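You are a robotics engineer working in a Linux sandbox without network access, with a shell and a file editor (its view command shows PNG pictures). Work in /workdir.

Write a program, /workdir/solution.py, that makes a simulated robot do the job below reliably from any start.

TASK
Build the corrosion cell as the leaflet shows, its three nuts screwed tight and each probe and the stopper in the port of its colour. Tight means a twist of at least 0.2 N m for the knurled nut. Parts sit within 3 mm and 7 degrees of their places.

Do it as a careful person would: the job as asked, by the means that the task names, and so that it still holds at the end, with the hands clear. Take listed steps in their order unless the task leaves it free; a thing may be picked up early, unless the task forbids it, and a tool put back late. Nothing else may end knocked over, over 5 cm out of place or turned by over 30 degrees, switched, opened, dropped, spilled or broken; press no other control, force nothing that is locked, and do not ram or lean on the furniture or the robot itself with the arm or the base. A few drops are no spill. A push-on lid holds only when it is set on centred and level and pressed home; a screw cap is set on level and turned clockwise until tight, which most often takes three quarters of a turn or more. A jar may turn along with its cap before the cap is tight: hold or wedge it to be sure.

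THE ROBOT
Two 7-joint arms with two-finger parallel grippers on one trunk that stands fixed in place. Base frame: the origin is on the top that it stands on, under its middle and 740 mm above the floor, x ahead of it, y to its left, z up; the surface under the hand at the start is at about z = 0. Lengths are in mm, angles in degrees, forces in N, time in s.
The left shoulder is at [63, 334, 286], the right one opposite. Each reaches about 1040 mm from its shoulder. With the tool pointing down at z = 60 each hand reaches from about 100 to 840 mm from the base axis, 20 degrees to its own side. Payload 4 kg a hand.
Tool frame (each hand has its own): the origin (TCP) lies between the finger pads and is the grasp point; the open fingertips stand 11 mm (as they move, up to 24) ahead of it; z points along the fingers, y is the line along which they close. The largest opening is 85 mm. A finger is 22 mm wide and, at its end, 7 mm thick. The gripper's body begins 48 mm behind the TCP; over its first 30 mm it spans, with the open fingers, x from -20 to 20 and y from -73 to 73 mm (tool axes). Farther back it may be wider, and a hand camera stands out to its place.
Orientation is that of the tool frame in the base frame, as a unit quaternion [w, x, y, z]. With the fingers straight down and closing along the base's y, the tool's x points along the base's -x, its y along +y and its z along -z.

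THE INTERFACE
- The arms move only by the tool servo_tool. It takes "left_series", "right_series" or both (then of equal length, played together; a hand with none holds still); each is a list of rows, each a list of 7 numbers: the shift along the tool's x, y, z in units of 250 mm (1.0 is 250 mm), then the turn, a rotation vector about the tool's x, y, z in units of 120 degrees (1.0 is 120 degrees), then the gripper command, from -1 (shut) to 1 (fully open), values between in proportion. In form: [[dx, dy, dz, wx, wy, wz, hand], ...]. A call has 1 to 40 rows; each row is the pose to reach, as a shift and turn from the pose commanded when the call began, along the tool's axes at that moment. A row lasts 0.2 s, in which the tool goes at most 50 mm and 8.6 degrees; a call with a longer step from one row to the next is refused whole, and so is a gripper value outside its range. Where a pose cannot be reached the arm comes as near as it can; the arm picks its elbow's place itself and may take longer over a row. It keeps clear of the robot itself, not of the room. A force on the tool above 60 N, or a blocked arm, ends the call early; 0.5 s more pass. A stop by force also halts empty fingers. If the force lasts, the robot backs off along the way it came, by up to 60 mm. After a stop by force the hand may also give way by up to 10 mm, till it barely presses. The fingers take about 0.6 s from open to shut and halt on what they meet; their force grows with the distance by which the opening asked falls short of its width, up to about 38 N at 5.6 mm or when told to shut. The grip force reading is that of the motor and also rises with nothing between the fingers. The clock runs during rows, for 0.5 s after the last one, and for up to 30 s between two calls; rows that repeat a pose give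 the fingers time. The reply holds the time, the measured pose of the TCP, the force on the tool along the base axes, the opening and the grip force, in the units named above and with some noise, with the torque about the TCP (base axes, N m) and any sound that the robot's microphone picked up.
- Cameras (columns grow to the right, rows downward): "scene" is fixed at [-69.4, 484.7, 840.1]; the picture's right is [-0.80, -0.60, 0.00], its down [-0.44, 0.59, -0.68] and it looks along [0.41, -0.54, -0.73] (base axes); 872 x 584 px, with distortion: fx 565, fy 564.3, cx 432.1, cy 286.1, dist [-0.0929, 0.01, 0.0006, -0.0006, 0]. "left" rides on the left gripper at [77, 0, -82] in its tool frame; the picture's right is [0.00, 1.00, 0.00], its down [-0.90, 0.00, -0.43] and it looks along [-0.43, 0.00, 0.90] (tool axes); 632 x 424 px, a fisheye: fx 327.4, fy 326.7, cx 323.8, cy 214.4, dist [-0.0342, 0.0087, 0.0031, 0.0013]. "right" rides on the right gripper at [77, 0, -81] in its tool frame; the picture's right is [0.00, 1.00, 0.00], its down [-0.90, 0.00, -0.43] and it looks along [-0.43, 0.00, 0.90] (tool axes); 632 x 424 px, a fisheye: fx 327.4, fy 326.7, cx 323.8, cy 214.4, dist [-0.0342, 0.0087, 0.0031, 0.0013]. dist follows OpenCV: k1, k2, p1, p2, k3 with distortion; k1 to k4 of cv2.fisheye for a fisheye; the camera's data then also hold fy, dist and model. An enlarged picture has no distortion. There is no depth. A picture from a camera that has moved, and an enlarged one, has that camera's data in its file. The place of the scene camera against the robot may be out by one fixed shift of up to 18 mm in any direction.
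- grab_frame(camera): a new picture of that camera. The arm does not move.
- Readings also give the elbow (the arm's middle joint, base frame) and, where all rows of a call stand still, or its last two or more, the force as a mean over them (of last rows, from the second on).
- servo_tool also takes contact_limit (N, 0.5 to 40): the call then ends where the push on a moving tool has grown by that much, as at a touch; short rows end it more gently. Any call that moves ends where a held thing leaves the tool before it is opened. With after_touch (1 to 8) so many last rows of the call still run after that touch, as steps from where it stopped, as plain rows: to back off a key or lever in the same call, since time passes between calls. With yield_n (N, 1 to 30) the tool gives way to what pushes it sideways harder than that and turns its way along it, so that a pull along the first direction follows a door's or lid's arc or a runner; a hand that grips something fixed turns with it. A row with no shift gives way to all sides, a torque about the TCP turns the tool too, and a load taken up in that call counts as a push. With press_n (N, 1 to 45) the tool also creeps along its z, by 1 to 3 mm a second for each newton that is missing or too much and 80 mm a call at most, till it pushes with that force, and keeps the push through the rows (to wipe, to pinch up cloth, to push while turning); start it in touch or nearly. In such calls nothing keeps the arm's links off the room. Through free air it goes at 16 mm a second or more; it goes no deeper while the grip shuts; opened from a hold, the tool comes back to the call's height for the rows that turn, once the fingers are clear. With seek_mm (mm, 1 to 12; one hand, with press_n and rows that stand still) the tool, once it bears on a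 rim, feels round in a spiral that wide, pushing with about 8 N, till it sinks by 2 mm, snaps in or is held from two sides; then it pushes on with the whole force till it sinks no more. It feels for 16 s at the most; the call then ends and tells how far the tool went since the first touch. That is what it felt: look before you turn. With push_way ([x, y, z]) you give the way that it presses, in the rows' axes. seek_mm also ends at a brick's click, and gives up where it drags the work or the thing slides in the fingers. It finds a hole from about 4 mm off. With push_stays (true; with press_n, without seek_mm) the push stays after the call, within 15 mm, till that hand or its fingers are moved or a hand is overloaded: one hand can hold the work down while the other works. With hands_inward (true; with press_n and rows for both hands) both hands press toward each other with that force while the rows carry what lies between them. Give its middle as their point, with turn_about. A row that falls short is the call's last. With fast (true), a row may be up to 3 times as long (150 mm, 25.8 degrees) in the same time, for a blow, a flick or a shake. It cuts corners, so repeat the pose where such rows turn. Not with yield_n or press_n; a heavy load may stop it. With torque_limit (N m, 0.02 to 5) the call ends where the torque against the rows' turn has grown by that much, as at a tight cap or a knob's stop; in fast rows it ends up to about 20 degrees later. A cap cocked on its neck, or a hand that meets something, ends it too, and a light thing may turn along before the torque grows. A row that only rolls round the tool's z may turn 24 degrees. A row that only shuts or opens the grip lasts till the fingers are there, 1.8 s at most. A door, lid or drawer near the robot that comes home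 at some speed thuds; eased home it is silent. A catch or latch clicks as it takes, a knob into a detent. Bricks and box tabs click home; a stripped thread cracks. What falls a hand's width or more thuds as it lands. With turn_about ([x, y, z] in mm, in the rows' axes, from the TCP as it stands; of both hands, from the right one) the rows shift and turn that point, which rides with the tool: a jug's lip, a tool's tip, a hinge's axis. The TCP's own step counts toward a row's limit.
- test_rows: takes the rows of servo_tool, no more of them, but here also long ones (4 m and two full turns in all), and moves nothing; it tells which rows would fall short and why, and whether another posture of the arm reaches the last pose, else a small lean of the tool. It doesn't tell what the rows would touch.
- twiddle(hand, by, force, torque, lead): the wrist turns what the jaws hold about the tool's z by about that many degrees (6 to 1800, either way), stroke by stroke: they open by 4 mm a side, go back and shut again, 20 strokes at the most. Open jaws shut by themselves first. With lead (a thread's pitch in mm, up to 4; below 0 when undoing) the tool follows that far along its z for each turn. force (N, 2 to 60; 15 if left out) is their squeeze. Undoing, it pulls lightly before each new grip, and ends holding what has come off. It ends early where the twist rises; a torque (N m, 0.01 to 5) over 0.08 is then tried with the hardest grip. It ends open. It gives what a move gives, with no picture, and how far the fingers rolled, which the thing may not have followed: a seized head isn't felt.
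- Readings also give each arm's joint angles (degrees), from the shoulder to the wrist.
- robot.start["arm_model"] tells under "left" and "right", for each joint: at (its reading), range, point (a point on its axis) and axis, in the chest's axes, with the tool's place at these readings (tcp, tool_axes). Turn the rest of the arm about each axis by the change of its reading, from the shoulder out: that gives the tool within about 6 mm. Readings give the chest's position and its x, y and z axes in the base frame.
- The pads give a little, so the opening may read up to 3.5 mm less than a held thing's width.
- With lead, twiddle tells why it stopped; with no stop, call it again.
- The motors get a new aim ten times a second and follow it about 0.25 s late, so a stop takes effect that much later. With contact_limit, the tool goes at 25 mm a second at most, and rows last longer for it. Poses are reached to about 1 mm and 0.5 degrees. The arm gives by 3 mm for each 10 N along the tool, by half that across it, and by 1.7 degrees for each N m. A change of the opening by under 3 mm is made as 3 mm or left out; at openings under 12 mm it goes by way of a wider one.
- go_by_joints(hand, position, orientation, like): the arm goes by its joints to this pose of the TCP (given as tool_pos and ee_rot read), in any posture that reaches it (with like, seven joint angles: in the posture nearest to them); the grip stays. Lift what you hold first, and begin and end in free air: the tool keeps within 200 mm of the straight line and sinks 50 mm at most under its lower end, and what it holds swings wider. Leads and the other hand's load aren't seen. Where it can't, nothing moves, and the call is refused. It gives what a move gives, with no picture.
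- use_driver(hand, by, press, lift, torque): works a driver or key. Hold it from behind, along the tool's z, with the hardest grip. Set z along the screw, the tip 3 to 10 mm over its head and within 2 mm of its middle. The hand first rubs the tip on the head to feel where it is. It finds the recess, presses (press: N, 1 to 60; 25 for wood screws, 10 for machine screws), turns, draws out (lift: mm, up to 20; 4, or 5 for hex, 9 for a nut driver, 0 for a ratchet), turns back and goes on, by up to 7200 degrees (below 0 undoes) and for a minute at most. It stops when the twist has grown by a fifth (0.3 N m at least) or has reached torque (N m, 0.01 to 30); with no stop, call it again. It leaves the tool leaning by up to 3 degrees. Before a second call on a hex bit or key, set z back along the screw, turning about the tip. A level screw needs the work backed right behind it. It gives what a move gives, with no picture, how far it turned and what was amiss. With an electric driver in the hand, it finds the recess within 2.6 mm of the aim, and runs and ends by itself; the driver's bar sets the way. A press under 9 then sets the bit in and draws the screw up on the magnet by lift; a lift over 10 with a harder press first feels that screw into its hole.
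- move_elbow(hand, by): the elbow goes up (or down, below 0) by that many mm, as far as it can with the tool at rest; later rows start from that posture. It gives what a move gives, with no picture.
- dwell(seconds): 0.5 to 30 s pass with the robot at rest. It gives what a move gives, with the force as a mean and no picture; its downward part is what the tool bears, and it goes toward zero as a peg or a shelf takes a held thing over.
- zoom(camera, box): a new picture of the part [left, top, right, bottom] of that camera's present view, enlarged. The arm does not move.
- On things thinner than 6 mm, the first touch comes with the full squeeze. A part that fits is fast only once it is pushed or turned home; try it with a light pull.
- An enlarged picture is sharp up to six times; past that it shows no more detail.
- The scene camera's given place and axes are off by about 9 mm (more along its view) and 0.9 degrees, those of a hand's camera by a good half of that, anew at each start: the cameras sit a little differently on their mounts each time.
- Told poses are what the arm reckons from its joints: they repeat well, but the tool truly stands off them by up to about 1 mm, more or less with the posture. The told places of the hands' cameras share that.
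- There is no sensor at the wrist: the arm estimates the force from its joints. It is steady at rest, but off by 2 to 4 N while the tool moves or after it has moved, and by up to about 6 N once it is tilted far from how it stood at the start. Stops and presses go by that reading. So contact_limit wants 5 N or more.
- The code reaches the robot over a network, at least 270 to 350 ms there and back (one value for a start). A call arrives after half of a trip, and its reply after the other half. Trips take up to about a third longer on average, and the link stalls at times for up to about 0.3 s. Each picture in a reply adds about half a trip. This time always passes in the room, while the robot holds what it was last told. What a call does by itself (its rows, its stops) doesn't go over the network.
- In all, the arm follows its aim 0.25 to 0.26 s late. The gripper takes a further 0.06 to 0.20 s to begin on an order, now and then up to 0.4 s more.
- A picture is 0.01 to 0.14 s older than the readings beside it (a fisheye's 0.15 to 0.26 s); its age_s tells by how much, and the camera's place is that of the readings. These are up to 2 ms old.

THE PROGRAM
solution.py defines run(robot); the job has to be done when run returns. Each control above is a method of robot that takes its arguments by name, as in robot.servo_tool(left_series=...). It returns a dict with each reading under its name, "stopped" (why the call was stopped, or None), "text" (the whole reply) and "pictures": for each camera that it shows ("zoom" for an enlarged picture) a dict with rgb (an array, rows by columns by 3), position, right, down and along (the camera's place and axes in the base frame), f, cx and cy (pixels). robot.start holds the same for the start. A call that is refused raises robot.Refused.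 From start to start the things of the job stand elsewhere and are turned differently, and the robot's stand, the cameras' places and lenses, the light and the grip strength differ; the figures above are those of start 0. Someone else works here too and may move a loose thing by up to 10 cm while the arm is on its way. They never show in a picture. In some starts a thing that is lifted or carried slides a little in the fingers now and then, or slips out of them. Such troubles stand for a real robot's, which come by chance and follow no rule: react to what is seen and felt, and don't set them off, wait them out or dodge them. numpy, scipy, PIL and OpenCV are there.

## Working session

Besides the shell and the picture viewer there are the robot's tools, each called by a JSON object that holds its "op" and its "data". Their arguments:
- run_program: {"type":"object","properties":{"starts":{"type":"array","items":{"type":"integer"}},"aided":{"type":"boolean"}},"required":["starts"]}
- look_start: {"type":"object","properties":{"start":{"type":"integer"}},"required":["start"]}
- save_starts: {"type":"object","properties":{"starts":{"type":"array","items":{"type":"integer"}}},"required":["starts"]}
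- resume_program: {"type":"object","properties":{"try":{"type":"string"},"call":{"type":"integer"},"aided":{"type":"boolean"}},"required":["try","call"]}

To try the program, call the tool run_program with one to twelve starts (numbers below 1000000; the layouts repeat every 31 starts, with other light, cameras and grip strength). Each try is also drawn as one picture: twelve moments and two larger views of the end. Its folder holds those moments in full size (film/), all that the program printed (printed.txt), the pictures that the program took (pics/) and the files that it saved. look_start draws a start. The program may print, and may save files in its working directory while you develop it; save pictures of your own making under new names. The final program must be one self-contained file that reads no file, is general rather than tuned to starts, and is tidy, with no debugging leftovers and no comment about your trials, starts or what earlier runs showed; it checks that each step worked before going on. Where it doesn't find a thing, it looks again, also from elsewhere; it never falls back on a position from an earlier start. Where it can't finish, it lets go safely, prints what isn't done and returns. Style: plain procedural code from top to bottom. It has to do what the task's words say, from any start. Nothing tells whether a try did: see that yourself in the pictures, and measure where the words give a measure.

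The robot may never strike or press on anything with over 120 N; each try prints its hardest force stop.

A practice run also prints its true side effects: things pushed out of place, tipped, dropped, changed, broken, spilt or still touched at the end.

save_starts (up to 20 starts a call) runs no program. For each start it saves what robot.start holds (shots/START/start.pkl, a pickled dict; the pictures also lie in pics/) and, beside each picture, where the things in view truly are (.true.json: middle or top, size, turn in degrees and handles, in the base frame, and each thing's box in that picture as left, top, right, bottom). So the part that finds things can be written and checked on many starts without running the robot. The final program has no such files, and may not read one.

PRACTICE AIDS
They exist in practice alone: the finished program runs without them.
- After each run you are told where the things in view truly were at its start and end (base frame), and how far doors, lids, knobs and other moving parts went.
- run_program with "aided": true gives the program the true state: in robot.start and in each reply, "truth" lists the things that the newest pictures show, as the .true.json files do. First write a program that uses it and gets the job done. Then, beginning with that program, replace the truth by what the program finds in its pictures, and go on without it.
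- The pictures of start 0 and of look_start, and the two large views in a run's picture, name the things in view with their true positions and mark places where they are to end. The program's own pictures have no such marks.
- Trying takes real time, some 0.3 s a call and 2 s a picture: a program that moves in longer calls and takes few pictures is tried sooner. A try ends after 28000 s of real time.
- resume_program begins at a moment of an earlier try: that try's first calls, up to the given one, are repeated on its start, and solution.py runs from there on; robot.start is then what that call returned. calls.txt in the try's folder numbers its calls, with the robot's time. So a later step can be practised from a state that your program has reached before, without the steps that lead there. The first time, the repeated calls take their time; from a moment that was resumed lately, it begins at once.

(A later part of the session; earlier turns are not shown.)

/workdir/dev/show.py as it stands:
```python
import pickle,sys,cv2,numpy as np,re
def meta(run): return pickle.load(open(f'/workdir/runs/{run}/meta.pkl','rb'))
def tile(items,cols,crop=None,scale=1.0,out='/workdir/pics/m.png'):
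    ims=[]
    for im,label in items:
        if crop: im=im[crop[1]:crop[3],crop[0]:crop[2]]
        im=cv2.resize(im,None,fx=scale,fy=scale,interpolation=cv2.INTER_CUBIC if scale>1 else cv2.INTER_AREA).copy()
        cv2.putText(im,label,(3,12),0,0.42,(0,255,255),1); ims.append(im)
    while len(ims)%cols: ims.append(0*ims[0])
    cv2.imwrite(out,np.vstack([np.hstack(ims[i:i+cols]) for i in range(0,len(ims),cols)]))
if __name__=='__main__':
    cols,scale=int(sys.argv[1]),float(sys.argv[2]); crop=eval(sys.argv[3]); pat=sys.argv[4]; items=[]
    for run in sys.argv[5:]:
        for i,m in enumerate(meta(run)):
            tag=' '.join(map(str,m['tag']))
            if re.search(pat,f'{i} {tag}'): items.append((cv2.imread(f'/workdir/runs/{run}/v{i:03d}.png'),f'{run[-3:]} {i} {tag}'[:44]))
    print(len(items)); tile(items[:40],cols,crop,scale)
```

{"op": "run_program", "data": {"starts": [10,5,0], "aided": true}}

```text
start 10: the program ran to its end; ended at 1715 s after 693 calls; force stops 0; side effects: none; picture: runs/013_start10/film.png
truly, at the start (base frame, mm): cell base middle [279.0, -41.0, 61.0], turned 176.0 degrees; polished sample disc middle [42.0, 202.0, 7.0], turned -112.0 degrees; masking cap middle [282.0, 282.0, 6.0], turned -135.0 degrees; cell tube middle [228.0, 165.0, 40.0], turned 12.0 degrees; cell lid middle [429.0, 210.0, 15.0], turned -90.0 degrees; graphite electrode middle [250.0, -224.0, 84.0], turned -161.0 degrees; graphite electrode middle [234.0, -336.0, 84.0], turned -161.0 degrees; gas tube middle [217.0, -288.0, 82.0], turned -161.0 degrees; temperature probe middle [283.0, -319.0, 88.0], turned -161.0 degrees; port stopper middle [201.0, -241.0, 105.0], turned -161.0 degrees; reference electrode middle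 [266.0, -271.0, 72.0], turned -161.0 degrees; knurled nut middle [126.0, -87.0, 8.0], turned -40.0 degrees; knurled nut middle [442.0, -72.0, 8.0], turned -98.0 degrees; knurled nut middle [453.0, -212.0, 8.0], turned -118.0 degrees; leaflet middle [604.0, -115.0, 133.0], turned -90.0 degrees; electrode holder middle [242.0, -280.0, 50.0], turned -71.0 degrees
truly, at the end (base frame, mm): cell base middle [279.0, -40.0, 61.0], turned 176.0 degrees; masking cap middle [278.0, -40.0, 25.0], turned 115.0 degrees; cell tube middle [279.0, -40.0, 54.0], turned 3.0 degrees; cell lid middle [279.0, -49.0, 109.0], turned 176.0 degrees; graphite electrode middle [245.0, -49.0, 87.0], turned -20.0 degrees; graphite electrode middle [313.0, -54.0, 87.0], turned -139.0 degrees; gas tube middle [277.0, -77.0, 86.0], turned 139.0 degrees; temperature probe middle [303.0, -13.0, 91.0], turned -141.0 degrees; port stopper middle [260.0, -10.0, 109.0], turned -145.0 degrees; reference electrode middle [279.0, -41.0, 95.0], turned 168.0 degrees; knurled nut middle [216.0, -12.0, 112.0], turned -97.0 degrees; knurled nut middle [274.0, -109.0, 112.0], turned -170.0 degrees; knurled nut middle [345.0, -21.0, 112.0], turned -147.0 degrees; steel coupon middle [309.0, -765.0, 116.0], turned -89.0 degrees; steel coupon middle [370.0, -764.0, 116.0], turned -91.0 degrees; steel coupon middle [249.0, -764.0, 116.0], turned -89.0 degrees

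start 5: the program ran to its end; ended at 1897 s after 813 calls; force stops 0; side effects: none; picture: runs/013_start5/film.png
truly, at the start (base frame, mm): cell base middle [296.0, 93.0, 61.0], turned -89.0 degrees; polished sample disc middle [362.0, 513.0, 7.0], turned 15.0 degrees; masking cap middle [242.0, 495.0, 6.0], turned 146.0 degrees; cell tube middle [43.0, 150.0, 40.0], turned 179.0 degrees; cell lid middle [505.0, 346.0, 15.0], turned 108.0 degrees; graphite electrode middle [344.0, -56.0, 84.0], turned -177.0 degrees; graphite electrode middle [297.0, -158.0, 84.0], turned -177.0 degrees; gas tube middle [295.0, -108.0, 82.0], turned -177.0 degrees; temperature probe middle [349.0, -156.0, 88.0], turned -177.0 degrees; port stopper middle [292.0, -58.0, 105.0], turned -177.0 degrees; reference electrode middle [347.0, -106.0, 72.0], turned -177.0 degrees; knurled nut middle [219.0, -221.0, 8.0], turned 27.0 degrees; knurled nut middle [442.0, 38.0, 8.0], turned 91.0 degrees; knurled nut middle [194.0, -58.0, 8.0], turned -141.0 degrees; electrode holder middle [321.0, -107.0, 50.0], turned -87.0 degrees; leaflet middle [595.0, -74.0, 133.0], turned -87.0 degrees
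truly, at the end (base frame, mm): cell base middle [297.0, 94.0, 61.0], turned -90.0 degrees; masking cap middle [296.0, 94.0, 25.0], turned 84.0 degrees; cell tube middle [296.0, 94.0, 54.0], turned 169.0 degrees; cell lid middle [305.0, 94.0, 109.0], turned -90.0 degrees; graphite electrode middle [308.0, 129.0, 87.0], turned -108.0 degrees; graphite electrode middle [308.0, 60.0, 87.0], turned -137.0 degrees; gas tube middle [333.0, 94.0, 86.0], turned -117.0 degrees; temperature probe middle [268.0, 115.0, 91.0], turned -177.0 degrees; port stopper middle [267.0, 73.0, 109.0], turned 162.0 degrees; reference electrode middle [296.0, 95.0, 95.0], turned -167.0 degrees; knurled nut middle [273.0, 29.0, 112.0], turned 70.0 degrees; knurled nut middle [366.0, 94.0, 112.0], turned 74.0 degrees; knurled nut middle [273.0, 158.0, 112.0], turned -57.0 degrees; steel coupon middle [309.0, -665.0, 116.0], turned -89.0 degrees; steel coupon middle [370.0, -664.0, 116.0], turned -91.0 degrees; steel coupon middle [249.0, -664.0, 116.0], turned -89.0 degrees

start 0: the program ran to its end; ended at 443 s after 205 calls; force stops 0; side effects: none; picture: runs/013_start0/film.png
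truly, at the start (base frame, mm): cell base middle [326.0, -121.0, 61.0], turned 25.0 degrees; polished sample disc middle [212.0, 123.0, 7.0], turned 100.0 degrees; masking cap middle [154.0, -48.0, 6.0], turned -12.0 degrees; cell tube middle [312.0, 328.0, 40.0], turned 136.0 degrees; cell lid middle [358.0, 111.0, 15.0], turned -6.0 degrees; graphite electrode middle [408.0, -304.0, 84.0], turned -168.0 degrees; graphite electrode middle [378.0, -413.0, 84.0], turned -168.0 degrees; gas tube middle [368.0, -364.0, 82.0], turned -168.0 degrees; temperature probe middle [429.0, -402.0, 88.0], turned -168.0 degrees; port stopper middle [357.0, -315.0, 105.0], turned -168.0 degrees; reference electrode middle [419.0, -353.0, 72.0], turned -168.0 degrees; knurled nut middle [115.0, -154.0, 8.0], turned -13.0 degrees; knurled nut middle [254.0, -298.0, 8.0], turned 35.0 degrees; knurled nut middle [145.0, -401.0, 8.0], turned 45.0 degrees; electrode holder middle [393.0, -359.0, 50.0], turned -78.0 degrees; leaflet middle [609.0, -209.0, 133.0], turned -89.0 degrees
truly, at the end (base frame, mm): cell base middle [326.0, -121.0, 61.0], turned 25.0 degrees; polished sample disc middle [249.0, 64.0, 7.0], turned 162.0 degrees; masking cap middle [154.0, -48.0, 6.0], turned -12.0 degrees; cell tube middle [312.0, 328.0, 40.0], turned 136.0 degrees; cell lid middle [358.0, 111.0, 15.0], turned -6.0 degrees; graphite electrode middle [408.0, -304.0, 84.0], turned -168.0 degrees; graphite electrode middle [378.0, -413.0, 84.0], turned -168.0 degrees; gas tube middle [368.0, -364.0, 82.0], turned -168.0 degrees; temperature probe middle [429.0, -402.0, 88.0], turned -168.0 degrees; port stopper middle [357.0, -315.0, 105.0], turned -168.0 degrees; reference electrode middle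 [419.0, -353.0, 72.0], turned -168.0 degrees; knurled nut middle [115.0, -154.0, 8.0], turned -13.0 degrees; knurled nut middle [254.0, -298.0, 8.0], turned 35.0 degrees; knurled nut middle [145.0, -401.0, 8.0], turned 45.0 degrees; electrode holder middle [393.0, -359.0, 50.0], turned -78.0 degrees; steel coupon middle [308.0, -865.0, 116.0], turned -89.0 degrees
Stopped: the disc does not go to its seat. Not done: disc, cap, tube, lid, nuts, reference electrode, first graphite electrode, second graphite electrode, port stopper, temperature probe, gas tube.
```

```bash
cd /workdir && grep -n "^##\|truth\|stopped\|REFUSED\|heard" runs/013_start0/log.txt | grep -v "candidate\|survey\| cal " | cut -c1-200 | head -70
```

```text
49:## 100 84 mount right 0.21 8 [-2.15, -2.48, 6.34, 0.31, 0.25, -0.05, -1.27, 5.06, 0.57]
76:## 159 127 mount left 0.26 8 [-5.41, 0.83, 6.89, -0.39, -0.17, -0.19, 0.18, 0.31, 0.15]
101:## 159 176 plan disc {hand=right lean=0 side=1 take=20.00 leave=60.00 goal={at=[325.88, -120.79, 14.0] yaw=None entry=4.00 seat=True} cost=7.91}
107:## 208 207 take disc 45
108:   truth 24 [([212.0, 123.0, 7.0], 100.0, 0, [0.0, 14.0])]
110:## 209 209 fit disc [211.91, 123.51, 0.0] [-0.04, -1.07, 0.0] 0.00 0.00 0.90
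112:## 214 211 take disc 0
113:   truth 25 [([212.0, 123.0, 7.0], 100.0, 0, [0.0, 14.0])]
115:## 215 213 fit disc [211.99, 123.29, 0.0] [0.08, -0.22, 0.0] 0.00 0.00 0.84
118:## 220 216 gripped disc
120:## 222 219 lifted disc
121:   truth 26 [([212.0, 123.0, 117.0], 100.0, 0, [110.0, 124.0])]
123:## 224 221 fit disc [211.75, 122.75, 110.81] [-0.06, -0.13, 0.51] 0.00 0.11 0.96
124:## 224 221 carry disc -14.61 169.26 0 73.38 73.38
127:   91 servo r [240.8, 62.0, 169.5] F [0.0, 2.2, -0.1] Tz 0.2 w 0.0 22.4 j [64, 25, -1, 101, 0, 53, 22]  ['stopped in row 4 (right hand): the held thing left the tool; the commanded pose is now the
128:## 232 229 after disc
129:## 232 229 find_again disc
141:## 256 245 still there disc [239.43, 66.51, 141.01] 0.11
149:## 256 247 plan disc {hand=right lean=0 side=1 take=60.00 leave=60.00 goal={at=[325.88, -120.79, 14.0] yaw=None entry=4.00 seat=True} cost=16.65}
153:## 268 254 take disc 45
154:   truth 30 [([249.0, 64.0, 7.0], 162.0, 0, [0.0, 14.0])]
156:## 270 255 fit disc [327.67, -117.12, 14.0] [4.29, -2.14, 0.0] 0.00 0.00 0.56
158:## 274 258 take disc 0
159:   truth 31 [([249.0, 64.0, 7.0], 162.0, 0, [0.0, 14.0])]
161:## 276 260 fit disc [328.34, -115.68, 14.0] [0.67, 1.44, 0.0] 0.00 0.00 0.77
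166:## 286 266 plan disc {hand=right lean=0 side=1 take=-20.00 leave=60.00 goal={at=[325.88, -120.79, 14.0] yaw=None entry=4.00 seat=True} cost=19.52}
171:## 296 273 take disc 45
172:   truth 32 [([249.0, 64.0, 7.0], 162.0, 0, [0.0, 14.0])]
174:## 298 274 fit disc [329.82, -122.04, 14.0] [1.48, -6.35, 0.0] 0.00 0.00 0.50
176:## 300 275 plan disc {hand=right lean=0 side=1 take=-20.00 leave=60.00 goal={at=[325.88, -120.79, 14.0] yaw=None entry=4.00 seat=True} cost=12.62}
181:## 306 279 take disc 45
182:   truth 33 [([249.0, 64.0, 7.0], 162.0, 0, [0.0, 14.0])]
184:## 308 280 fit disc [329.81, -122.39, 14.0] [-0.01, -0.35, 0.0] 0.00 0.00 0.55
186:## 312 283 take disc 0
187:   truth 34 [([249.0, 64.0, 7.0], 162.0, 0, [0.0, 14.0])]
189:## 314 285 fit disc [330.88, -123.06, 14.0] [1.07, -0.67, 0.0] 0.00 0.00 0.84
194:## 323 291 plan disc {hand=right lean=0 side=1 take=60.00 leave=60.00 goal={at=[325.88, -120.79, 14.0] yaw=None entry=4.00 seat=True} cost=15.78}
199:## 334 299 take disc 45
200:   truth 35 [([249.0, 64.0, 7.0], 162.0, 0, [0.0, 14.0])]
202:## 335 301 fit disc [327.65, -117.44, 14.0] [-3.23, 5.62, 0.0] 0.00 0.00 0.57
204:## 337 302 plan disc {hand=right lean=0 side=1 take=60.00 leave=60.00 goal={at=[325.88, -120.79, 14.0] yaw=None entry=4.00 seat=True} cost=11.62}
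209:## 343 306 take disc 45
210:   truth 36 [([249.0, 64.0, 7.0], 162.0, 0, [0.0, 14.0])]
212:## 345 308 fit disc [327.68, -117.21, 14.0] [0.03, 0.24, 0.0] 0.00 0.00 0.56
214:## 350 310 take disc 0
215:   truth 37 [([249.0, 64.0, 7.0], 162.0, 0, [0.0, 14.0])]
217:## 351 312 fit disc [328.17, -115.68, 14.0] [0.48, 1.52, 0.0] 0.00 0.00 0.78
222:## 360 318 plan disc {hand=right lean=0 side=1 take=-20.00 leave=60.00 goal={at=[325.88, -120.79, 14.0] yaw=None entry=4.00 seat=True} cost=19.37}
227:## 371 325 take disc 45
228:   truth 38 [([249.0, 64.0, 7.0], 162.0, 0, [0.0, 14.0])]
230:## 373 327 fit disc [329.87, -122.1, 14.0] [1.7, -6.42, 0.0] 0.00 0.00 0.55
232:## 375 328 plan disc {hand=right lean=0 side=1 take=-20.00 leave=60.00 goal={at=[325.88, -120.79, 14.0] yaw=None entry=4.00 seat=True} cost=12.60}
237:## 381 332 take disc 45
238:   truth 39 [([249.0, 64.0, 7.0], 162.0, 0, [0.0, 14.0])]
240:## 383 333 fit disc [329.86, -122.66, 14.0] [-0.0, -0.56, 0.0] 0.00 0.00 0.57
242:## 387 336 take disc 0
243:   truth 40 [([249.0, 64.0, 7.0], 162.0, 0, [0.0, 14.0])]
245:## 388 337 fit disc [331.1, -123.02, 14.0] [1.24, -0.36, 0.0] 0.00 0.00 0.80
250:## 398 342 plan disc {hand=right lean=0 side=1 take=70.00 leave=60.00 goal={at=[325.88, -120.79, 14.0] yaw=None entry=4.00 seat=True} cost=16.05}
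255:## 409 349 take disc 45
256:   truth 41 [([249.0, 64.0, 7.0], 162.0, 0, [0.0, 14.0])]
258:## 411 350 fit disc [326.82, -116.96, 14.0] [-4.28, 6.07, 0.0] 0.00 0.00 0.62
260:## 412 351 plan disc {hand=right lean=0 side=1 take=60.00 leave=60.00 goal={at=[325.88, -120.79, 14.0] yaw=None entry=4.00 seat=True} cost=12.21}
265:## 419 355 take disc 45
266:   truth 42 [([249.0, 64.0, 7.0], 162.0, 0, [0.0, 14.0])]
268:## 421 356 fit disc [327.56, -117.1, 14.0] [0.73, -0.15, 0.0] 0.00 0.00 0.59
270:## 426 359 take disc 0
271:   truth 43 [([249.0, 64.0, 7.0], 162.0, 0, [0.0, 14.0])]
273:## 427 361 fit disc [328.42, -116.01, 14.0] [0.86, 1.1, 0.0] 0.00 0.00 0.71
280:## 443 370 end
```

```bash
cd /workdir && sed -n 129,149p runs/013_start0/log.txt | cut -c1-200; python3 dev/show.py 4 0.7 None "^(27|28|29|30) " 013_start0; cp pics/m.png pics/a.png; python3 dev/show.py 4 0.7 None "after disc" 011_start1 011_start2 011_start3 011_start6 013_start10 013_start5;  python3 -c "
import cv2,numpy as np
a,b=cv2.imread('/workdir/pics/a.png'),cv2.imread('/workdir/pics/m.png'); cv2.imwrite('/workdir/pics/m.png',np.vstack([a,b]))"
```

```text
## 232 229 find_again disc
   92 servo r [240.9, 61.6, 330.3] F [-1.7, 1.4, -1.3] Tz 0.07 w 0.0 22.5 j [63, 17, -3, 82, 1, 81, 21]  
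   93 servo r [240.9, 61.7, 329.6] F [-1.7, 1.5, -1.2] Tz 0.07 w 85.2 0.1 j [63, 17, -3, 82, 1, 81, 21]  
   94 go_by r [215.2, 8.0, 330.0] F [-1.0, 1.4, -0.8] Tz 0.24 w 85.2 0.0 j [65, 9, -1, 93, 0, 78, 0]  
## 238 232 cal right 330 0
   view 27
   97 go_by r [324.9, 104.9, 330.1] F [-0.5, -0.4, -1.7] Tz 0.06 w 85.2 0.1 j [58, 28, -1, 66, 1, 86, 76]  
## 244 237 cal right 330 70
   view 28
   100 go_by r [218.7, 154.0, 330.0] F [-0.8, 0.7, -0.9] Tz 0.01 w 85.2 0.0 j [72, 28, 1, 66, 0, 86, -76]  
## 255 244 cal right 330 -70
   view 29
## 256 245 still there disc [239.43, 66.51, 141.01] 0.11
## 256 247 candidate disc [248.89, 63.57, 0.0] 0.00 0.63 0.67
## 256 247 candidate disc [323.38, -114.98, 14.0] 0.00 0.60 0.71
## 256 247 candidate disc [578.94, -19.48, 104.0] 0.00 0.22 0.31
## 256 247 candidate disc [403.75, -275.02, 100.0] 0.00 0.26 0.38
## 256 247 candidate disc [410.5, -312.45, 100.0] 0.00 0.22 0.39
## 256 247 candidate disc [430.27, -395.75, 100.0] 0.00 0.21 0.37
## 256 247 candidate disc [375.7, -280.87, 100.0] 0.00 0.18 0.38
## 256 247 plan disc {hand=right lean=0 side=1 take=60.00 leave=60.00 goal={at=[325.88, -120.79, 14.0] yaw=None entry=4.00 seat=True} cost=16.65}
4
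8
```

View /workdir/pics/m.png

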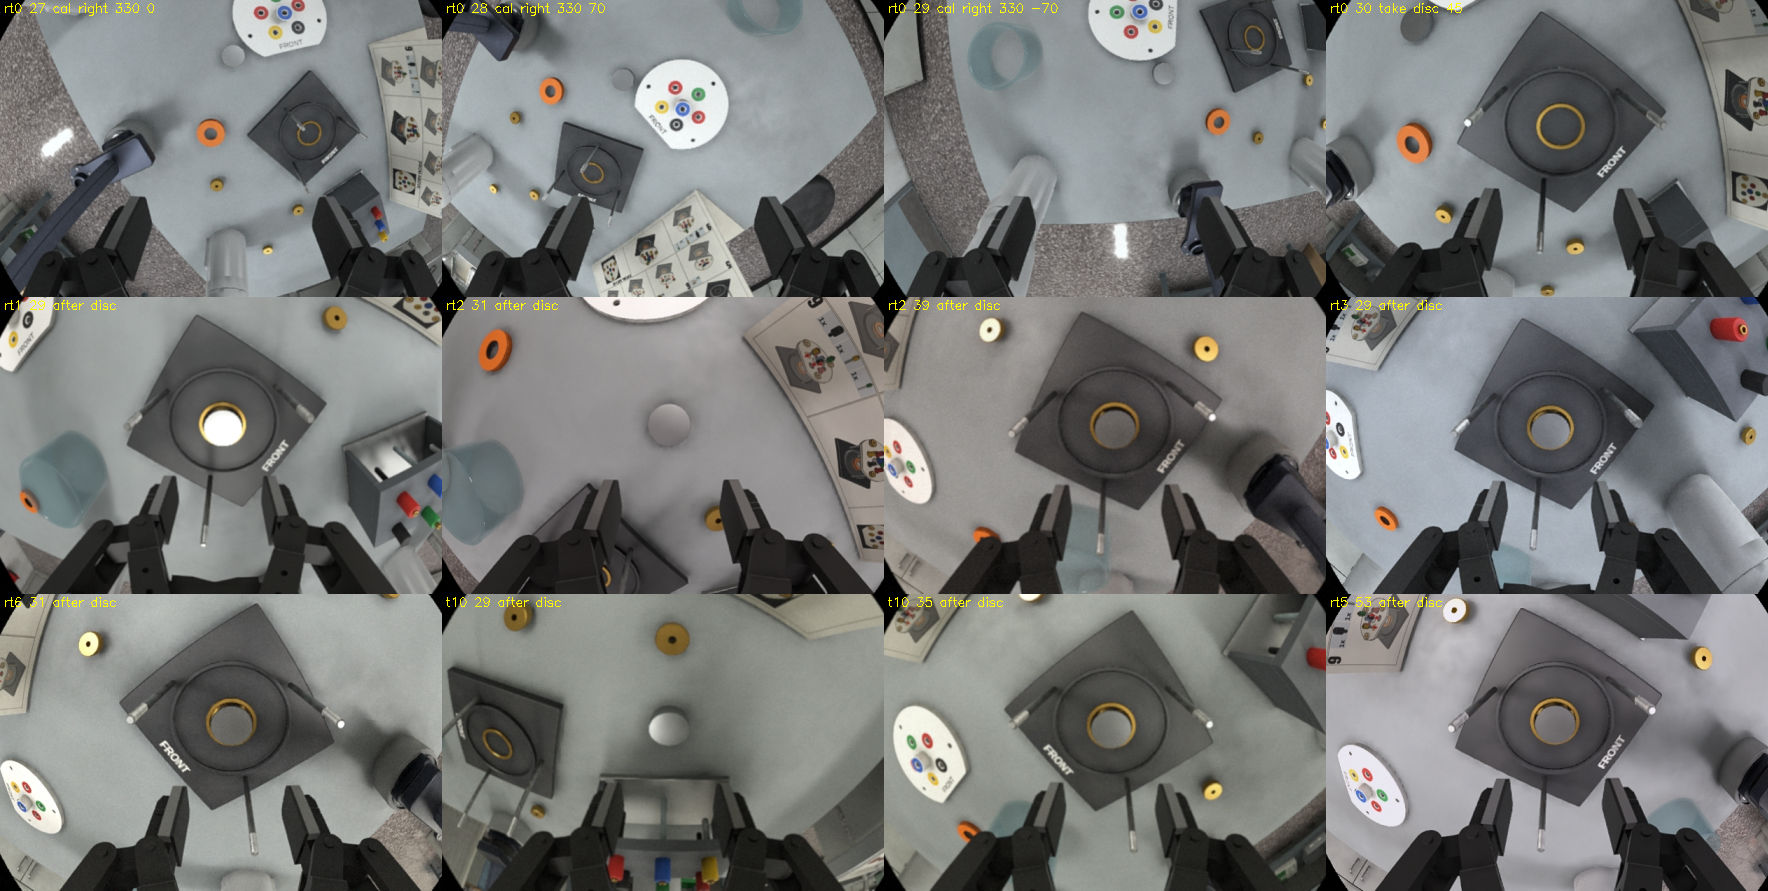

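```bash
cd /workdir && cat > dev/sum.py <<'EOF'
import sys,re,collections,numpy as np
SUP=collections.defaultdict(list)
for run in sys.argv[1:]:
    L=open(f'/workdir/runs/{run}/log.txt').read().split('\n'); out=[]; tag=''; touch=[]; grip=0; last=''
    for l in L:
        if l.startswith('##'):
            w=l.split(' ',3); t=w[1]; b=w[3]
            if b.startswith('fit '):
                m=re.match(r'fit (.*?) \[(.*?)\] \[(.*?)\] (\S+) (\S+) (\S+)',b); n=m[1].split()[-1]; d=np.array(eval(m[3])); s=float(m[6])
                k='probe' if n in('electrode','stopper','probe') or m[1]=='gas tube' else n
                SUP[k+'@'+tag].append(s)
                least={"base":.55,"holder":.4,"leaflet":.3,"lid":.45,"tube":.2,"disc":.42,"cap":.5,"nut":.47,"probe":.4}[k]
                if s<least: out.append(f'{t}:low({k}@{tag} {s})')
                elif np.linalg.norm(d)>2.5 and tag!='take45': out.append(f'{t}:jump({k}@{tag} {d.round(1).tolist()} {s})')
            elif b.startswith('touch'):
                z=eval(b[b.index('['):])[2]
                if abs(z)>1.5: out.append(f'{t}:{b}')
            elif b.startswith(('find_again','gains','still')): out.append(f'{t}:{b}')
            elif b.startswith('enter') and not b.endswith('(0, 0)'): out.append(f'{t}:{b}')
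            if not b.startswith(('fit','candidate','mount','carry','plan')): tag=b.split()[0]+(b.split()[-1] if b.startswith('take') else ''); last=b
        else:
            m=re.search(r' w (\S+) (\S+) ',l)
            if m and float(m[1])>3: grip=max(grip,float(m[2]))
            if 'left the tool' in l: out.append(f'{t}:SLIP({last} at {re.search(r"\[.*?\]",l)[0]})')
            elif 'REFUSED' in l or 'Error' in l or 'crack' in l or 'test_rows' in l or 'fall short' in l or 'fell short' in l: out.append(f'{t}:'+l.strip()[:170])
            elif 'stopped' in l and 'as much as was asked' not in l: out.append(f'{t}:'+l[l.index('stopped'):][:130])
            elif 'stopped' in l and not (tag=='enter'): out.append(f'{t}:contact({last})')
    print(run,'grip',grip,'|',' '.join(out)[:1500],'\n')
print(' '.join(f'{k}:{min(v):.2f}/{np.median(v):.2f}' for k,v in sorted(SUP.items())))
EOF
python3 dev/sum.py 013_start10 013_start5; grep -h "turned \|gains" runs/013_start{10,5}/log.txt | cut -c1-150
```

```text
013_start10 grip 45.5 | 394:SLIP(gripped tube at [276.4, 147.5, 160.3]) 397:find_again tube 422:still there tube [230.95, 162.35, 80.47] 0.09 1304:gains second nut=0.25 first nut=0.02 third nut=0.28 [1.46 1.38 1.49] 1360:gains first nut=0.22 [1.16] 1689:low(probe@over 0.3) 1694:low(probe@enter 0.38) 

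013_start5 grip 42.7 | 215:SLIP(gripped disc at [361.2, 512.9, 136.1]) 219:find_again disc 243:still there disc [364.22, 510.84, 106.9] 0.11 268:SLIP(gripped disc at [363.4, 514.4, 125.1]) 272:find_again disc 298:still there disc [365.9, 513.29, 95.5] 0.11 324:SLIP(lifted disc at [364.5, 516.0, 169.1]) 326:find_again disc 351:still there disc [367.27, 511.83, 140.38] 0.10 381:SLIP(lifted disc at [344.2, 392.3, 169.4]) 390:find_again disc 415:still there disc [339.28, 390.4, 140.4] 0.04 560:touch cap [0.13, 0.23, 1.58] 586:SLIP(gripped tube at [-1.5, 124.2, 146.8]) 589:find_again tube 604:still there tube [40.68, 148.94, 66.19] 0.10 751:low(nut@take0 0.1) 754:find_again third nut 778:still there third nut [441.83, 43.86, 0.0] 0.02 816:jump(lid@over [2.7, 0.8, 0.3] 0.84) 824:touch third nut [0.6, -0.47, 10.31] 833:touch third nut [0.13, -0.65, 9.66] 838:enter third nut (1.5, 0) 842:touch third nut [0.65, 0.45, 10.26] 846:enter third nut (-1.5, 0) 1582:gains third nut=0.16 first nut=0.31 second nut=0.33 [1.05 1.53 1.17] 

base@after:0.88/0.95 base@enter:0.88/0.94 base@over:0.87/0.95 base@study:0.89/0.92 cap@after:0.80/0.84 cap@enter:0.74/0.86 cap@lifted:0.69/0.76 cap@over:0.67/0.80 cap@take0:0.94/0.95 cap@take45:0.92/0.96 disc@after:0.69/0.78 disc@enter:0.56/0.64 disc@lifted:0.68/0.87 disc@over:0.51/0.69 disc@take0:0.61/0.75 disc@take45:0.70/0.81 lid@after:0.88/0.94 lid@enter:0.81/0.91 lid@lifted:0.96/0.97 lid@over:0.83/0.94 lid@stand:0.90/0.94 lid@take0:0.99/0.99 lid@take45:0.99/0.99 lid@touch:0.89/0.92 lid@turned:0.92/0.98 nut@after:0.73/0.79 nut@enter:0.69/0.88 nut@lifted:0.76/0.88 nut@over:0.65/0.80 nut@stand:0.71/0.80 nut@take0:0.10/0.89 nut@take45:0.86/0.93 nut@touch:0.87/0.91 nut@turned:0.61/0.76 probe@after:0.46/0.61 probe@enter:0.38/0.64 probe@lifted:0.40/0.66 probe@over:0.30/0.67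 probe@take0:0.70/0.78 probe@take45:0.76/0.90 tube@after:0.52/0.53 tube@enter:0.47/0.55 tube@lifted:0.48/0.48 tube@over:0.49/0.49 tube@take0:0.35/0.43 tube@take45:0.38/0.48
## 677 686 turned second nut [0.18, 0.07, 0.01, 0.03, 0.15, -0.02, 0.01, 0.14, 0.08, 0.04, 0.07]
## 828 909 turned first nut [0.04, -0.05, 0.0, 0.16, 0.18, 0.03, 0.11, 0.11, 0.05, 0.0, 0.1]
## 984 1157 turned third nut [-0.13, -0.03, -0.11, -0.02, 0.04, -0.15, -0.06, -0.11, 0.05, 0.09, -0.29]
## 1034 1226 turned second nut [0.06, 0.4, 0.38]
## 1083 1302 turned first nut [0.16, 0.43, 0.31, 0.2]
## 1145 1397 turned third nut [0.05, 0.22, 0.13, 0.41, 0.22]
## 1202 1471 turned second nut [0.4, 0.43, 0.3, 0.16]
## 1248 1554 turned first nut [0.16, 0.02, -0.01, 0.16]
## 1302 1638 turned third nut [0.13, 0.19, 0.3, 0.22]
## 1304 1640 gains second nut=0.25 first nut=0.02 third nut=0.28 [1.46 1.38 1.49]
## 1359 1716 turned first nut [0.23, 0.41, 0.19, 0.33]
## 1360 1718 gains first nut=0.22 [1.16]
## 953 892 turned third nut [-0.19, -0.07, -0.12, -0.07, -0.22, -0.03, -0.17, -0.06, -0.03, 0.01, -0.02]
## 1097 1112 turned first nut [-0.06, -0.26, -0.22, -0.19, -0.04, -0.25, -0.07, 0.01, -0.04, 0.04, -0.12]
## 1255 1371 turned second nut [0.01, 0.16, 0.04, -0.07, 0.13, 0.1, 0.24, -0.09, 0.01, 0.05, 0.09]
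## 1310 1461 turned third nut [-0.07, 0.16, -0.02, 0.22]
## 1368 1564 turned first nut [0.12, 0.14, -0.07, -0.06, -0.05]
## 1423 1641 turned second nut [0.3, 0.21, 0.28, 0.31]
## 1479 1723 turned third nut [-0.08, 0.06, 0.05, 0.24]
## 1528 1793 turned first nut [0.23, 0.17, 0.18, 0.23]
## 1580 1862 turned second nut [0.46, 0.35, 0.43, 0.34]
## 1582 1864 gains third nut=0.16 first nut=0.31 second nut=0.33 [1.05 1.53 1.17]
```

```bash
cd /workdir && awk '/^## 778 /,/^## 870 /' runs/013_start5/log.txt | grep -v candidate | cut -c1-190 | head -90; grep mount runs/013_start5/log.txt
```

```text
## 778 672 still there third nut [441.83, 43.86, 0.0] 0.02
## 778 674 plan third nut {hand=right lean=0 side=1 take=30.00 leave=50.00 goal={at=[363.76, 93.5, 110.26] yaw=None entry=11.00 seat=True} cost=9.27}
   369 servo r [328.1, -555.2, 419.8] F [1.8, -0.2, 0.7] Tz 0.05 w 46.7 0.0 j [-34, 5, 7, 81, 0, 95, 1]  
   370 go_by l [327.4, 555.0, 420.1] F [3.3, -1.5, 0.7] Tz -0.16 w 85.1 0.0 j [-35, 5, 6, 81, 0, 94, 1]  
   371 go_by r [444.1, 115.6, 330.2] F [0.9, -0.1, 1.4] Tz 0.1 w 46.7 0.1 j [48, 41, -2, 42, 2, 97, -20]  
   372 servo r [444.1, 114.8, 146.8] F [1.0, -0.7, 1.0] Tz 0.11 w 46.7 0.0 j [48, 45, -1, 68, 1, 66, -19]  
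## 793 682 take third nut 45
   truth 89 [([446.0, 114.0, 8.0], 112.0, 0, [0.0, 16.0])]
   view 89
## 794 684 fit third nut [446.05, 113.83, 0.0] [1.67, -1.18, 0.0] 0.00 0.00 0.94
   376 servo r [445.6, 113.5, 71.4] F [1.4, 0.7, 1.5] Tz 0.08 w 46.7 0.0 j [48, 50, -1, 73, 1, 56, -19] {'contact_limit': 12} 
## 799 686 take third nut 0
   truth 90 [([446.0, 114.0, 8.0], 112.0, 0, [0.0, 16.0])]
   view 90
## 800 688 fit third nut [446.27, 113.81, 0.0] [0.22, -0.02, 0.0] 0.00 0.00 0.93
   379 servo r [446.6, 113.8, 27.2] F [0.4, -1.6, 1.6] Tz -0.05 w 46.7 0.0 j [48, 54, -1, 74, 1, 52, -20] {'contact_limit': 12} 
   380 servo r [446.7, 113.9, 27.2] F [0.3, -1.7, 1.7] Tz -0.05 w 26.9 41.4 j [48, 54, -1, 74, 1, 52, -20]  
## 805 690 gripped third nut
   381 servo r [446.9, 114.0, 137.5] F [0.1, 0.3, 1.3] Tz 0.05 w 26.9 41.5 j [48, 46, -1, 69, 1, 65, -20]  
## 808 692 lifted third nut
   truth 91 [([446.0, 114.0, 118.0], 112.0, 0, [110.0, 126.0])]
   view 91
## 809 694 fit third nut [446.45, 113.72, 110.43] [-0.02, 0.08, 0.53] 0.00 0.00 0.96
## 809 694 carry third nut -14.04 197.93 0 0.00 0.00
   384 servo r [445.9, 114.4, 197.8] F [0.7, -1.5, 0.7] Tz 0.09 w 26.9 41.5 j [48, 43, -1, 63, 1, 74, -20]  
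   385 servo r [363.6, 93.6, 197.5] F [1.1, -1.0, 1.3] Tz 0.07 w 26.9 42.0 j [50, 34, -7, 80, 4, 66, -8]  
   386 servo r [364.1, 93.6, 197.4] F [0.9, -1.1, 1.0] Tz 0.08 w 26.9 41.4 j [50, 34, -7, 80, 4, 66, -8]  
## 815 699 over third nut
   truth 92 [([363.0, 93.0, 178.0], 132.0, 0, [170.0, 186.0])]
   view 92
## 816 701 fit third nut [363.93, 93.49, 170.76] [0.02, 0.1, 0.03] 19.78 0.23 0.91
## 816 701 fit lid [297.92, 93.91, 94.52] [2.66, 0.8, 0.26] -89.35 0.00 0.84
   389 servo r [366.4, 95.1, 158.0] F [0.9, 1.1, 1.8] Tz 0.15 w 26.9 41.5 j [50, 37, -7, 83, 5, 60, -8] {'contact_limit': 12} 
## 820 703 enter third nut (0, 0)
   truth 93 [([366.0, 95.0, 139.0], 132.0, 0, [131.0, 147.0])]
   view 93
## 821 706 fit third nut [366.58, 94.92, 131.34] [0.05, 0.03, 0.08] 19.78 0.23 0.89
## 821 706 fit lid [297.93, 93.98, 94.33] [0.01, 0.06, -0.19] -89.35 0.00 0.81
   392 servo r [367.2, 94.5, 147.2] F [1.1, 0.5, 1.4] Tz 0.2 w 26.9 41.6 j [50, 38, -7, 84, 5, 59, -8] {'contact_limit': 12} ["stopped in row 9 (right hand): the force on the tool changed by
## 824 709 touch third nut [0.6, -0.47, 10.31]
   truth 94 [([366.0, 95.0, 128.0], 132.0, 2, [120.0, 137.0])]
   view 94
## 825 711 fit third nut [367.07, 94.65, 121.11] [0.04, 0.17, 0.17] 20.04 0.14 0.91
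## 825 711 fit lid [298.13, 93.86, 94.43] [0.19, -0.11, 0.1] -89.61 0.00 0.89
   395 servo r [367.3, 94.7, 157.8] F [-0.4, 0.9, -0.2] Tz 0.08 w 26.9 41.6 j [50, 37, -7, 83, 5, 60, -8]  
   396 servo r [366.2, 95.5, 158.2] F [-0.1, 0.9, -0.3] Tz 0.13 w 26.9 41.7 j [50, 37, -7, 83, 5, 60, -8] {'contact_limit': 12} 
## 829 714 enter third nut (0, 0)
   truth 95 [([365.0, 95.0, 139.0], 132.0, 2, [131.0, 148.0])]
   view 95
## 830 717 fit third nut [366.22, 95.46, 131.84] [0.05, 0.1, 0.12] 20.04 0.14 0.92
## 830 717 fit lid [298.02, 94.1, 94.28] [-0.11, 0.24, -0.15] -89.38 0.00 0.83
   399 servo r [366.8, 94.1, 146.2] F [0.8, 0.2, 0.2] Tz -0.07 w 26.9 41.5 j [50, 38, -7, 84, 5, 59, -8] {'contact_limit': 12} ["stopped in row 9 (right hand): the force on the tool changed 
## 833 720 touch third nut [0.13, -0.65, 9.66]
   truth 96 [([365.0, 94.0, 127.0], 133.0, 2, [119.0, 136.0])]
   view 96
## 834 724 fit third nut [366.27, 94.49, 120.21] [0.08, 0.1, 0.17] 20.04 0.28 0.92
## 834 724 fit lid [297.92, 94.04, 94.26] [-0.09, -0.05, -0.02] -89.60 0.00 0.92
   402 servo r [366.1, 95.3, 158.5] F [1.7, -0.7, -0.7] Tz -0.03 w 26.9 41.6 j [50, 37, -7, 83, 5, 60, -8]  
   403 servo r [366.6, 93.6, 157.1] F [1.5, -0.2, -0.7] Tz 0.04 w 26.9 41.6 j [50, 37, -7, 83, 5, 60, -8] {'contact_limit': 12} 
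## 838 727 enter third nut (1.5, 0)
   truth 97 [([365.0, 93.0, 138.0], 133.0, 2, [129.0, 146.0])]
   view 97
## 839 730 fit third nut [366.64, 93.94, 131.15] [0.04, 0.08, 0.14] 20.04 0.14 0.93
## 839 730 fit lid [298.12, 93.96, 94.49] [0.2, -0.09, 0.23] -89.36 0.00 0.87
   406 servo r [367.3, 94.9, 146.7] F [0.8, -0.3, 1.5] Tz 0.13 w 26.9 40.9 j [50, 38, -7, 84, 5, 59, -8] {'contact_limit': 12} ["stopped in row 8 (right hand): the force on the tool changed 
## 842 733 touch third nut [0.65, 0.45, 10.26]
   truth 98 [([366.0, 95.0, 129.0], 133.0, 4, [120.0, 138.0])]
   view 98
## 843 736 fit third nut [367.67, 95.4, 121.95] [0.17, 0.06, 0.7] 19.52 0.10 0.87
## 843 736 fit lid [298.22, 93.85, 94.39] [0.1, -0.11, -0.1] -89.58 0.00 0.92
   409 servo r [367.9, 95.7, 156.8] F [0.2, -0.7, 1.7] Tz -0.02 w 26.9 41.8 j [50, 37, -7, 83, 5, 60, -8]  
   410 servo r [366.5, 94.1, 157.0] F [0.6, -0.7, 1.7] Tz 0.12 w 26.9 41.9 j [50, 37, -7, 83, 5, 60, -8] {'contact_limit': 12} 
## 846 739 enter third nut (-1.5, 0)
   truth 99 [([366.0, 94.0, 138.0], 134.0, 4, [129.0, 147.0])]
   view 99
## 848 741 fit third nut [366.76, 94.59, 131.69] [0.1, 0.1, 0.24] 20.14 0.09 0.89
## 848 741 fit lid [297.94, 93.87, 94.3] [-0.28, 0.02, -0.09] -89.30 0.00 0.84
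   413 servo r [366.1, 93.4, 135.7] F [3.0, -0.3, 7.0] Tz 0.11 w 26.9 41.9 j [50, 38, -7, 85, 5, 57, -8] {'contact_limit': 12} 
## 851 746 touch third nut [-0.0, -0.83, 0.39]
   414 servo r [366.1, 93.4, 135.7] F [1.2, 0.2, 1.7] Tz 0.2 w 40.0 0.0 j [50, 38, -7, 85, 5, 57, -8]  
   415 servo r [365.3, 92.5, 242.9] F [1.1, 1.1, -0.1] Tz 0.09 w 40.0 0.1 j [50, 32, -8, 76, 4, 73, -7]  
## 855 750 after third nut
   truth 100 [([365.0, 93.0, 118.0], 135.0, 0, [110.0, 126.0])]
   view 100
## 857 752 fit lid [297.54, 93.92, 94.52] [-0.4, 0.05, 0.22] -89.59 0.00 0.90
## 857 752 fit third nut [366.22, 93.58, 110.3] [-0.21, -0.28, 0.0] 20.14 0.00 0.75
   418 servo l [327.8, 555.0, 419.9] F [3.4, -1.7, 0.8] Tz -0.15 w 39.7 0.0 j [-35, 5, 6, 81, 0, 94, 1]  
   419 servo r [365.5, 93.0, 329.9] F [0.4, -0.6, 2.3] Tz 0.18 w 40.0 0.1 j [50, 30, -8, 62, 4, 88, -7]  
   420 go_by r [327.5, -555.2, 419.9] F [2.5, -0.2, -0.1] Tz -0.03 w 40.0 0.1 j [-34, 5, 6, 81, 0, 94, 1]  
   421 go_by l [366.2, 93.0, 329.6] F [1.3, -0.2, 1.5] Tz 0.04 w 39.7 0.1 j [35, 11, -3, 90, 1, 79, 2]  
## 101 86 mount right 0.21 8 [-1.96, 1.26, -9.81, -0.57, -0.84, 0.43, 0.31, -2.72, 0.52]
## 160 131 mount left 0.20 8 [1.04, -3.42, 0.0, -0.25, -0.06, -0.03, -1.96, -0.03, -0.1]
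```

```bash
cd /workdir && grep "^## .* P " runs/012_start7/log.txt | cut -c1-330; tail -5 runs/012_start7/printed.txt | cut -c1-300; grep -h "twiddle\|twidd" runs/011_start7/log.txt | cut -c1-20,150-600 | head -8
```

```text
## 1240 1367 P third nut open -0.05 shut -0.01 12/12:-0.11,-0.16 24/24:-0.05,-0.08 36/36:-0.19,-0.22 48/48:-0.17,-0.22 60/60:-0.09,-0.14 72/62:-0.06,-0.15 83/66:0.13,0.05 95/68:0.11,0.08 107/69:0.23,0.11 119/70:0.09,0.00 open -0.11 y70
## 1308 1519 P first nut open -0.12 shut -0.11 10/8:-0.05,-0.13 20/17:0.13,0.10 30/27:0.14,0.18 39/35:0.10,-0.05 49/43:0.08,0.01 58/50:0.05,-0.08 68/50:-0.02,-0.18 78/50:-0.05,0.00 88/50:0.08,-0.10 98/51:0.16,-0.03 open -0.05 y51
## 1376 1671 P second nut open -0.02 shut -0.02 10/10:-0.02,-0.04 20/20:-0.06,-0.08 30/30:-0.06,-0.08 40/40:-0.13,-0.35 49/47:0.01,-0.25 59/51:0.15,0.19 69/56:0.20,0.13 79/56:0.09,-0.02 88/56:0.15,0.01 98/59:-0.01,-0.04 open -0.15 y59
## 1426 1779 P third nut open -0.14 shut -0.29 5/0:-0.10,-0.39 9/0:0.04,-0.21 14/0:0.00,0.20 19/0:0.27,-0.03 24/0:0.20,0.08 29/0:0.08,0.01 33/0:0.11,-0.13 open -0.10 y0
## 1473 1891 P first nut open -0.11 shut -0.03 4/0:0.12,-0.11 9/1:0.17,-0.18 14/3:0.13,-0.09 19/3:0.12,0.03 23/3:0.12,0.02 28/3:0.21,0.09 33/3:0.33,0.28 open 0.06 y3
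## 1521 1995 P second nut open -0.11 shut -0.07 5/0:0.11,-0.04 10/0:0.27,0.23 15/0:0.25,0.24 19/0:0.12,0.20 24/0:0.25,0.21 29/1:0.15,0.01 34/1:0.11,0.10 open 0.02 y1
## 1570 2096 P third nut open -0.08 shut -0.07 5/0:0.09,-0.02 9/0:0.12,-0.15 14/0:0.22,0.01 19/0:0.19,-0.10 24/0:0.05,0.11 29/0:0.10,-0.18 33/0:0.13,0.13 open -0.07 y0
## 1617 2191 P first nut open 0.00 shut -0.07 5/0:0.11,0.06 9/0:0.23,0.01 14/0:0.20,-0.07 19/0:0.12,0.09 24/1:0.05,0.02 28/1:0.10,-0.12 33/1:0.10,0.10 open -0.09 y1
## 1665 2287 P second nut open -0.13 shut -0.13 5/1:0.11,-0.15 10/1:0.17,0.11 14/1:0.13,0.03 19/1:0.06,-0.18 24/1:-0.02,-0.01 28/1:0.03,-0.02 33/1:0.05,-0.03 open -0.10 y1
## 1721 2411 P third nut open -0.13 shut 0.04 -3/0:-0.24,0.01 -5/0:-0.27,-0.23 -8/0:-0.39,-0.17 -10/0:-0.28,-0.05 -13/-1:-0.20,0.10 -16/-1:-0.18,0.06 -19/-1:-0.15,0.07 -22/-1:-0.13,0.19 -25/-1:0.02,0.24 -27/-1:-0.21,-0.06 open 0.03 y-1
## 1777 2539 P first nut open -0.06 shut -0.10 -3/0:-0.21,-0.18 -5/-1:-0.12,-0.05 -8/-1:-0.09,0.11 -11/-1:-0.13,-0.03 -13/-2:-0.15,0.03 -16/-5:-0.21,-0.15 -19/-8:-0.01,-0.16 -22/-11:-0.04,0.03 -25/-14:-0.08,0.15 -28/-17:-0.18,-0.12 open -0.09 y-17
## 1833 2664 P second nut open -0.09 shut -0.24 -2/0:-0.21,-0.27 -5/-2:-0.28,-0.13 -8/-5:-0.14,-0.07 -11/-8:-0.06,0.03 -13/-11:-0.29,-0.03 -16/-14:-0.17,-0.04 -19/-17:0.03,-0.14 -22/-21:-0.04,-0.10 -25/-24:0.04,-0.07 -28/-27:-0.08,-0.10 open -0.01 y-27
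   598 twidd r [310.['fingers rolled: 206.0', 'strokes: 4', 'stopped: it turns too hard, or the strokes slip, at about 0.33 N m']
## 1218 1950 twiddle
   609 twidd r [409.'fingers rolled: 140.0', 'strokes: 3', 'stopped: it turns too hard, or the strokes slip, at about 0.25 N m']
## 1264 2017 twiddle
   620 twidd r [291.5} ['fingers rolled: 540.0', 'strokes: 8']
## 1342 2174 twiddle
   631 twidd r [310. ['fingers rolled: 20.0', 'strokes: 2', 'stopped: the twist at the wrist rose to the torque asked for']
## 1379 2227 twiddle
```

```bash
cd /workdir && for r in 013_start10 013_start5; do grep -A7 "^## .* turned" runs/$r/log.txt | grep "truth\|fit " | sed 's/.*truth [0-9]* //; s/^## [0-9]* [0-9]* //' | cut -c1-90 | paste - - - | cut -c1-250 | head -6; done
```

```text
[([274.0, -109.0, 112.0], 73.0, 0, [104.0, 120.0])]	fit lid [279.48, -41.24, 94.34] [-0.66, -0.14, -0.13] 176.08 0.00 0.93	fit second nut [274.17, -109.25, 105.27] [0.07, 0.1, 0.43] -9.72 0.00 0.68
[([345.0, -22.0, 112.0], 61.0, 0, [104.0, 120.0])]	fit lid [280.08, -41.02, 94.27] [-0.25, -0.11, -0.41] 176.08 0.00 0.97	fit first nut [345.3, -21.42, 105.91] [0.08, -0.1, 1.14] 0.52 0.00 0.74
[([216.0, -12.0, 112.0], 104.0, 0, [104.0, 120.0])]	fit lid [279.69, -40.78, 94.02] [0.43, -0.92, -0.51] 176.06 0.00 0.99	fit third nut [216.42, -13.08, 105.92] [0.18, 0.22, 1.41] -30.21 0.00 0.62
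[([274.0, -109.0, 112.0], -170.0, 0, [104.0, 120.0])]	fit lid [279.37, -41.35, 94.87] [-0.85, -0.13, 0.61] 176.01 0.00 0.94	fit second nut [274.17, -109.57, 105.88] [0.11, 0.04, 1.02] -9.79 0.00 0.61
[([345.0, -21.0, 112.0], -140.0, 0, [104.0, 120.0])]	fit lid [279.9, -40.68, 94.23] [-0.33, 0.27, -0.41] 176.08 0.00 0.99	fit first nut [345.71, -21.38, 104.85] [-0.04, 0.15, 0.62] 0.53 0.00 0.78
[([216.0, -12.0, 112.0], -95.0, 0, [104.0, 120.0])]	fit lid [279.86, -40.92, 94.2] [0.43, -1.03, -0.31] 176.07 0.00 0.99	fit third nut [216.8, -12.63, 105.71] [-0.03, -0.04, 1.51] -30.20 0.00 0.65
[([366.0, 94.0, 112.0], -42.0, 0, [104.0, 120.0])]	fit lid [296.08, 93.28, 94.55] [-0.46, 0.03, -0.21] -89.47 0.00 0.96	fit third nut [364.7, 93.66, 106.01] [0.14, -0.06, 0.96] 20.26 0.00 0.83
[([273.0, 158.0, 112.0], 141.0, 0, [104.0, 120.0])]	fit lid [295.91, 93.91, 93.74] [-0.02, 0.11, -0.13] -89.79 0.00 0.96	fit first nut [272.13, 158.13, 105.61] [0.06, -0.05, 1.37] 109.64 0.00 0.80
[([274.0, 28.0, 112.0], -89.0, 0, [104.0, 120.0])]	fit lid [298.12, 93.36, 94.46] [0.6, -0.93, 0.19] -89.59 0.00 0.93	fit second nut [275.2, 27.87, 105.91] [0.19, 0.11, 0.95] 69.91 0.00 0.66
[([366.0, 94.0, 112.0], 75.0, 0, [104.0, 120.0])]	fit lid [296.36, 93.71, 94.62] [-0.7, -0.12, -0.15] -89.70 0.00 0.99	fit third nut [365.05, 93.64, 105.23] [-0.29, 0.24, 0.62] 20.03 0.00 0.85
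[([273.0, 158.0, 112.0], -48.0, 0, [104.0, 120.0])]	fit lid [295.95, 93.89, 93.81] [-0.52, -0.29, -0.68] -89.69 0.00 0.98	fit first nut [272.61, 157.5, 105.48] [0.09, -0.05, 1.68] 109.74 0.00 0.83
[([273.0, 28.0, 112.0], 72.0, 0, [104.0, 120.0])]	fit lid [298.16, 93.59, 94.37] [0.57, -0.89, 0.12] -89.76 0.00 0.92	fit second nut [275.06, 28.56, 104.82] [0.12, 0.07, 0.45] 69.75 0.00 0.75
```

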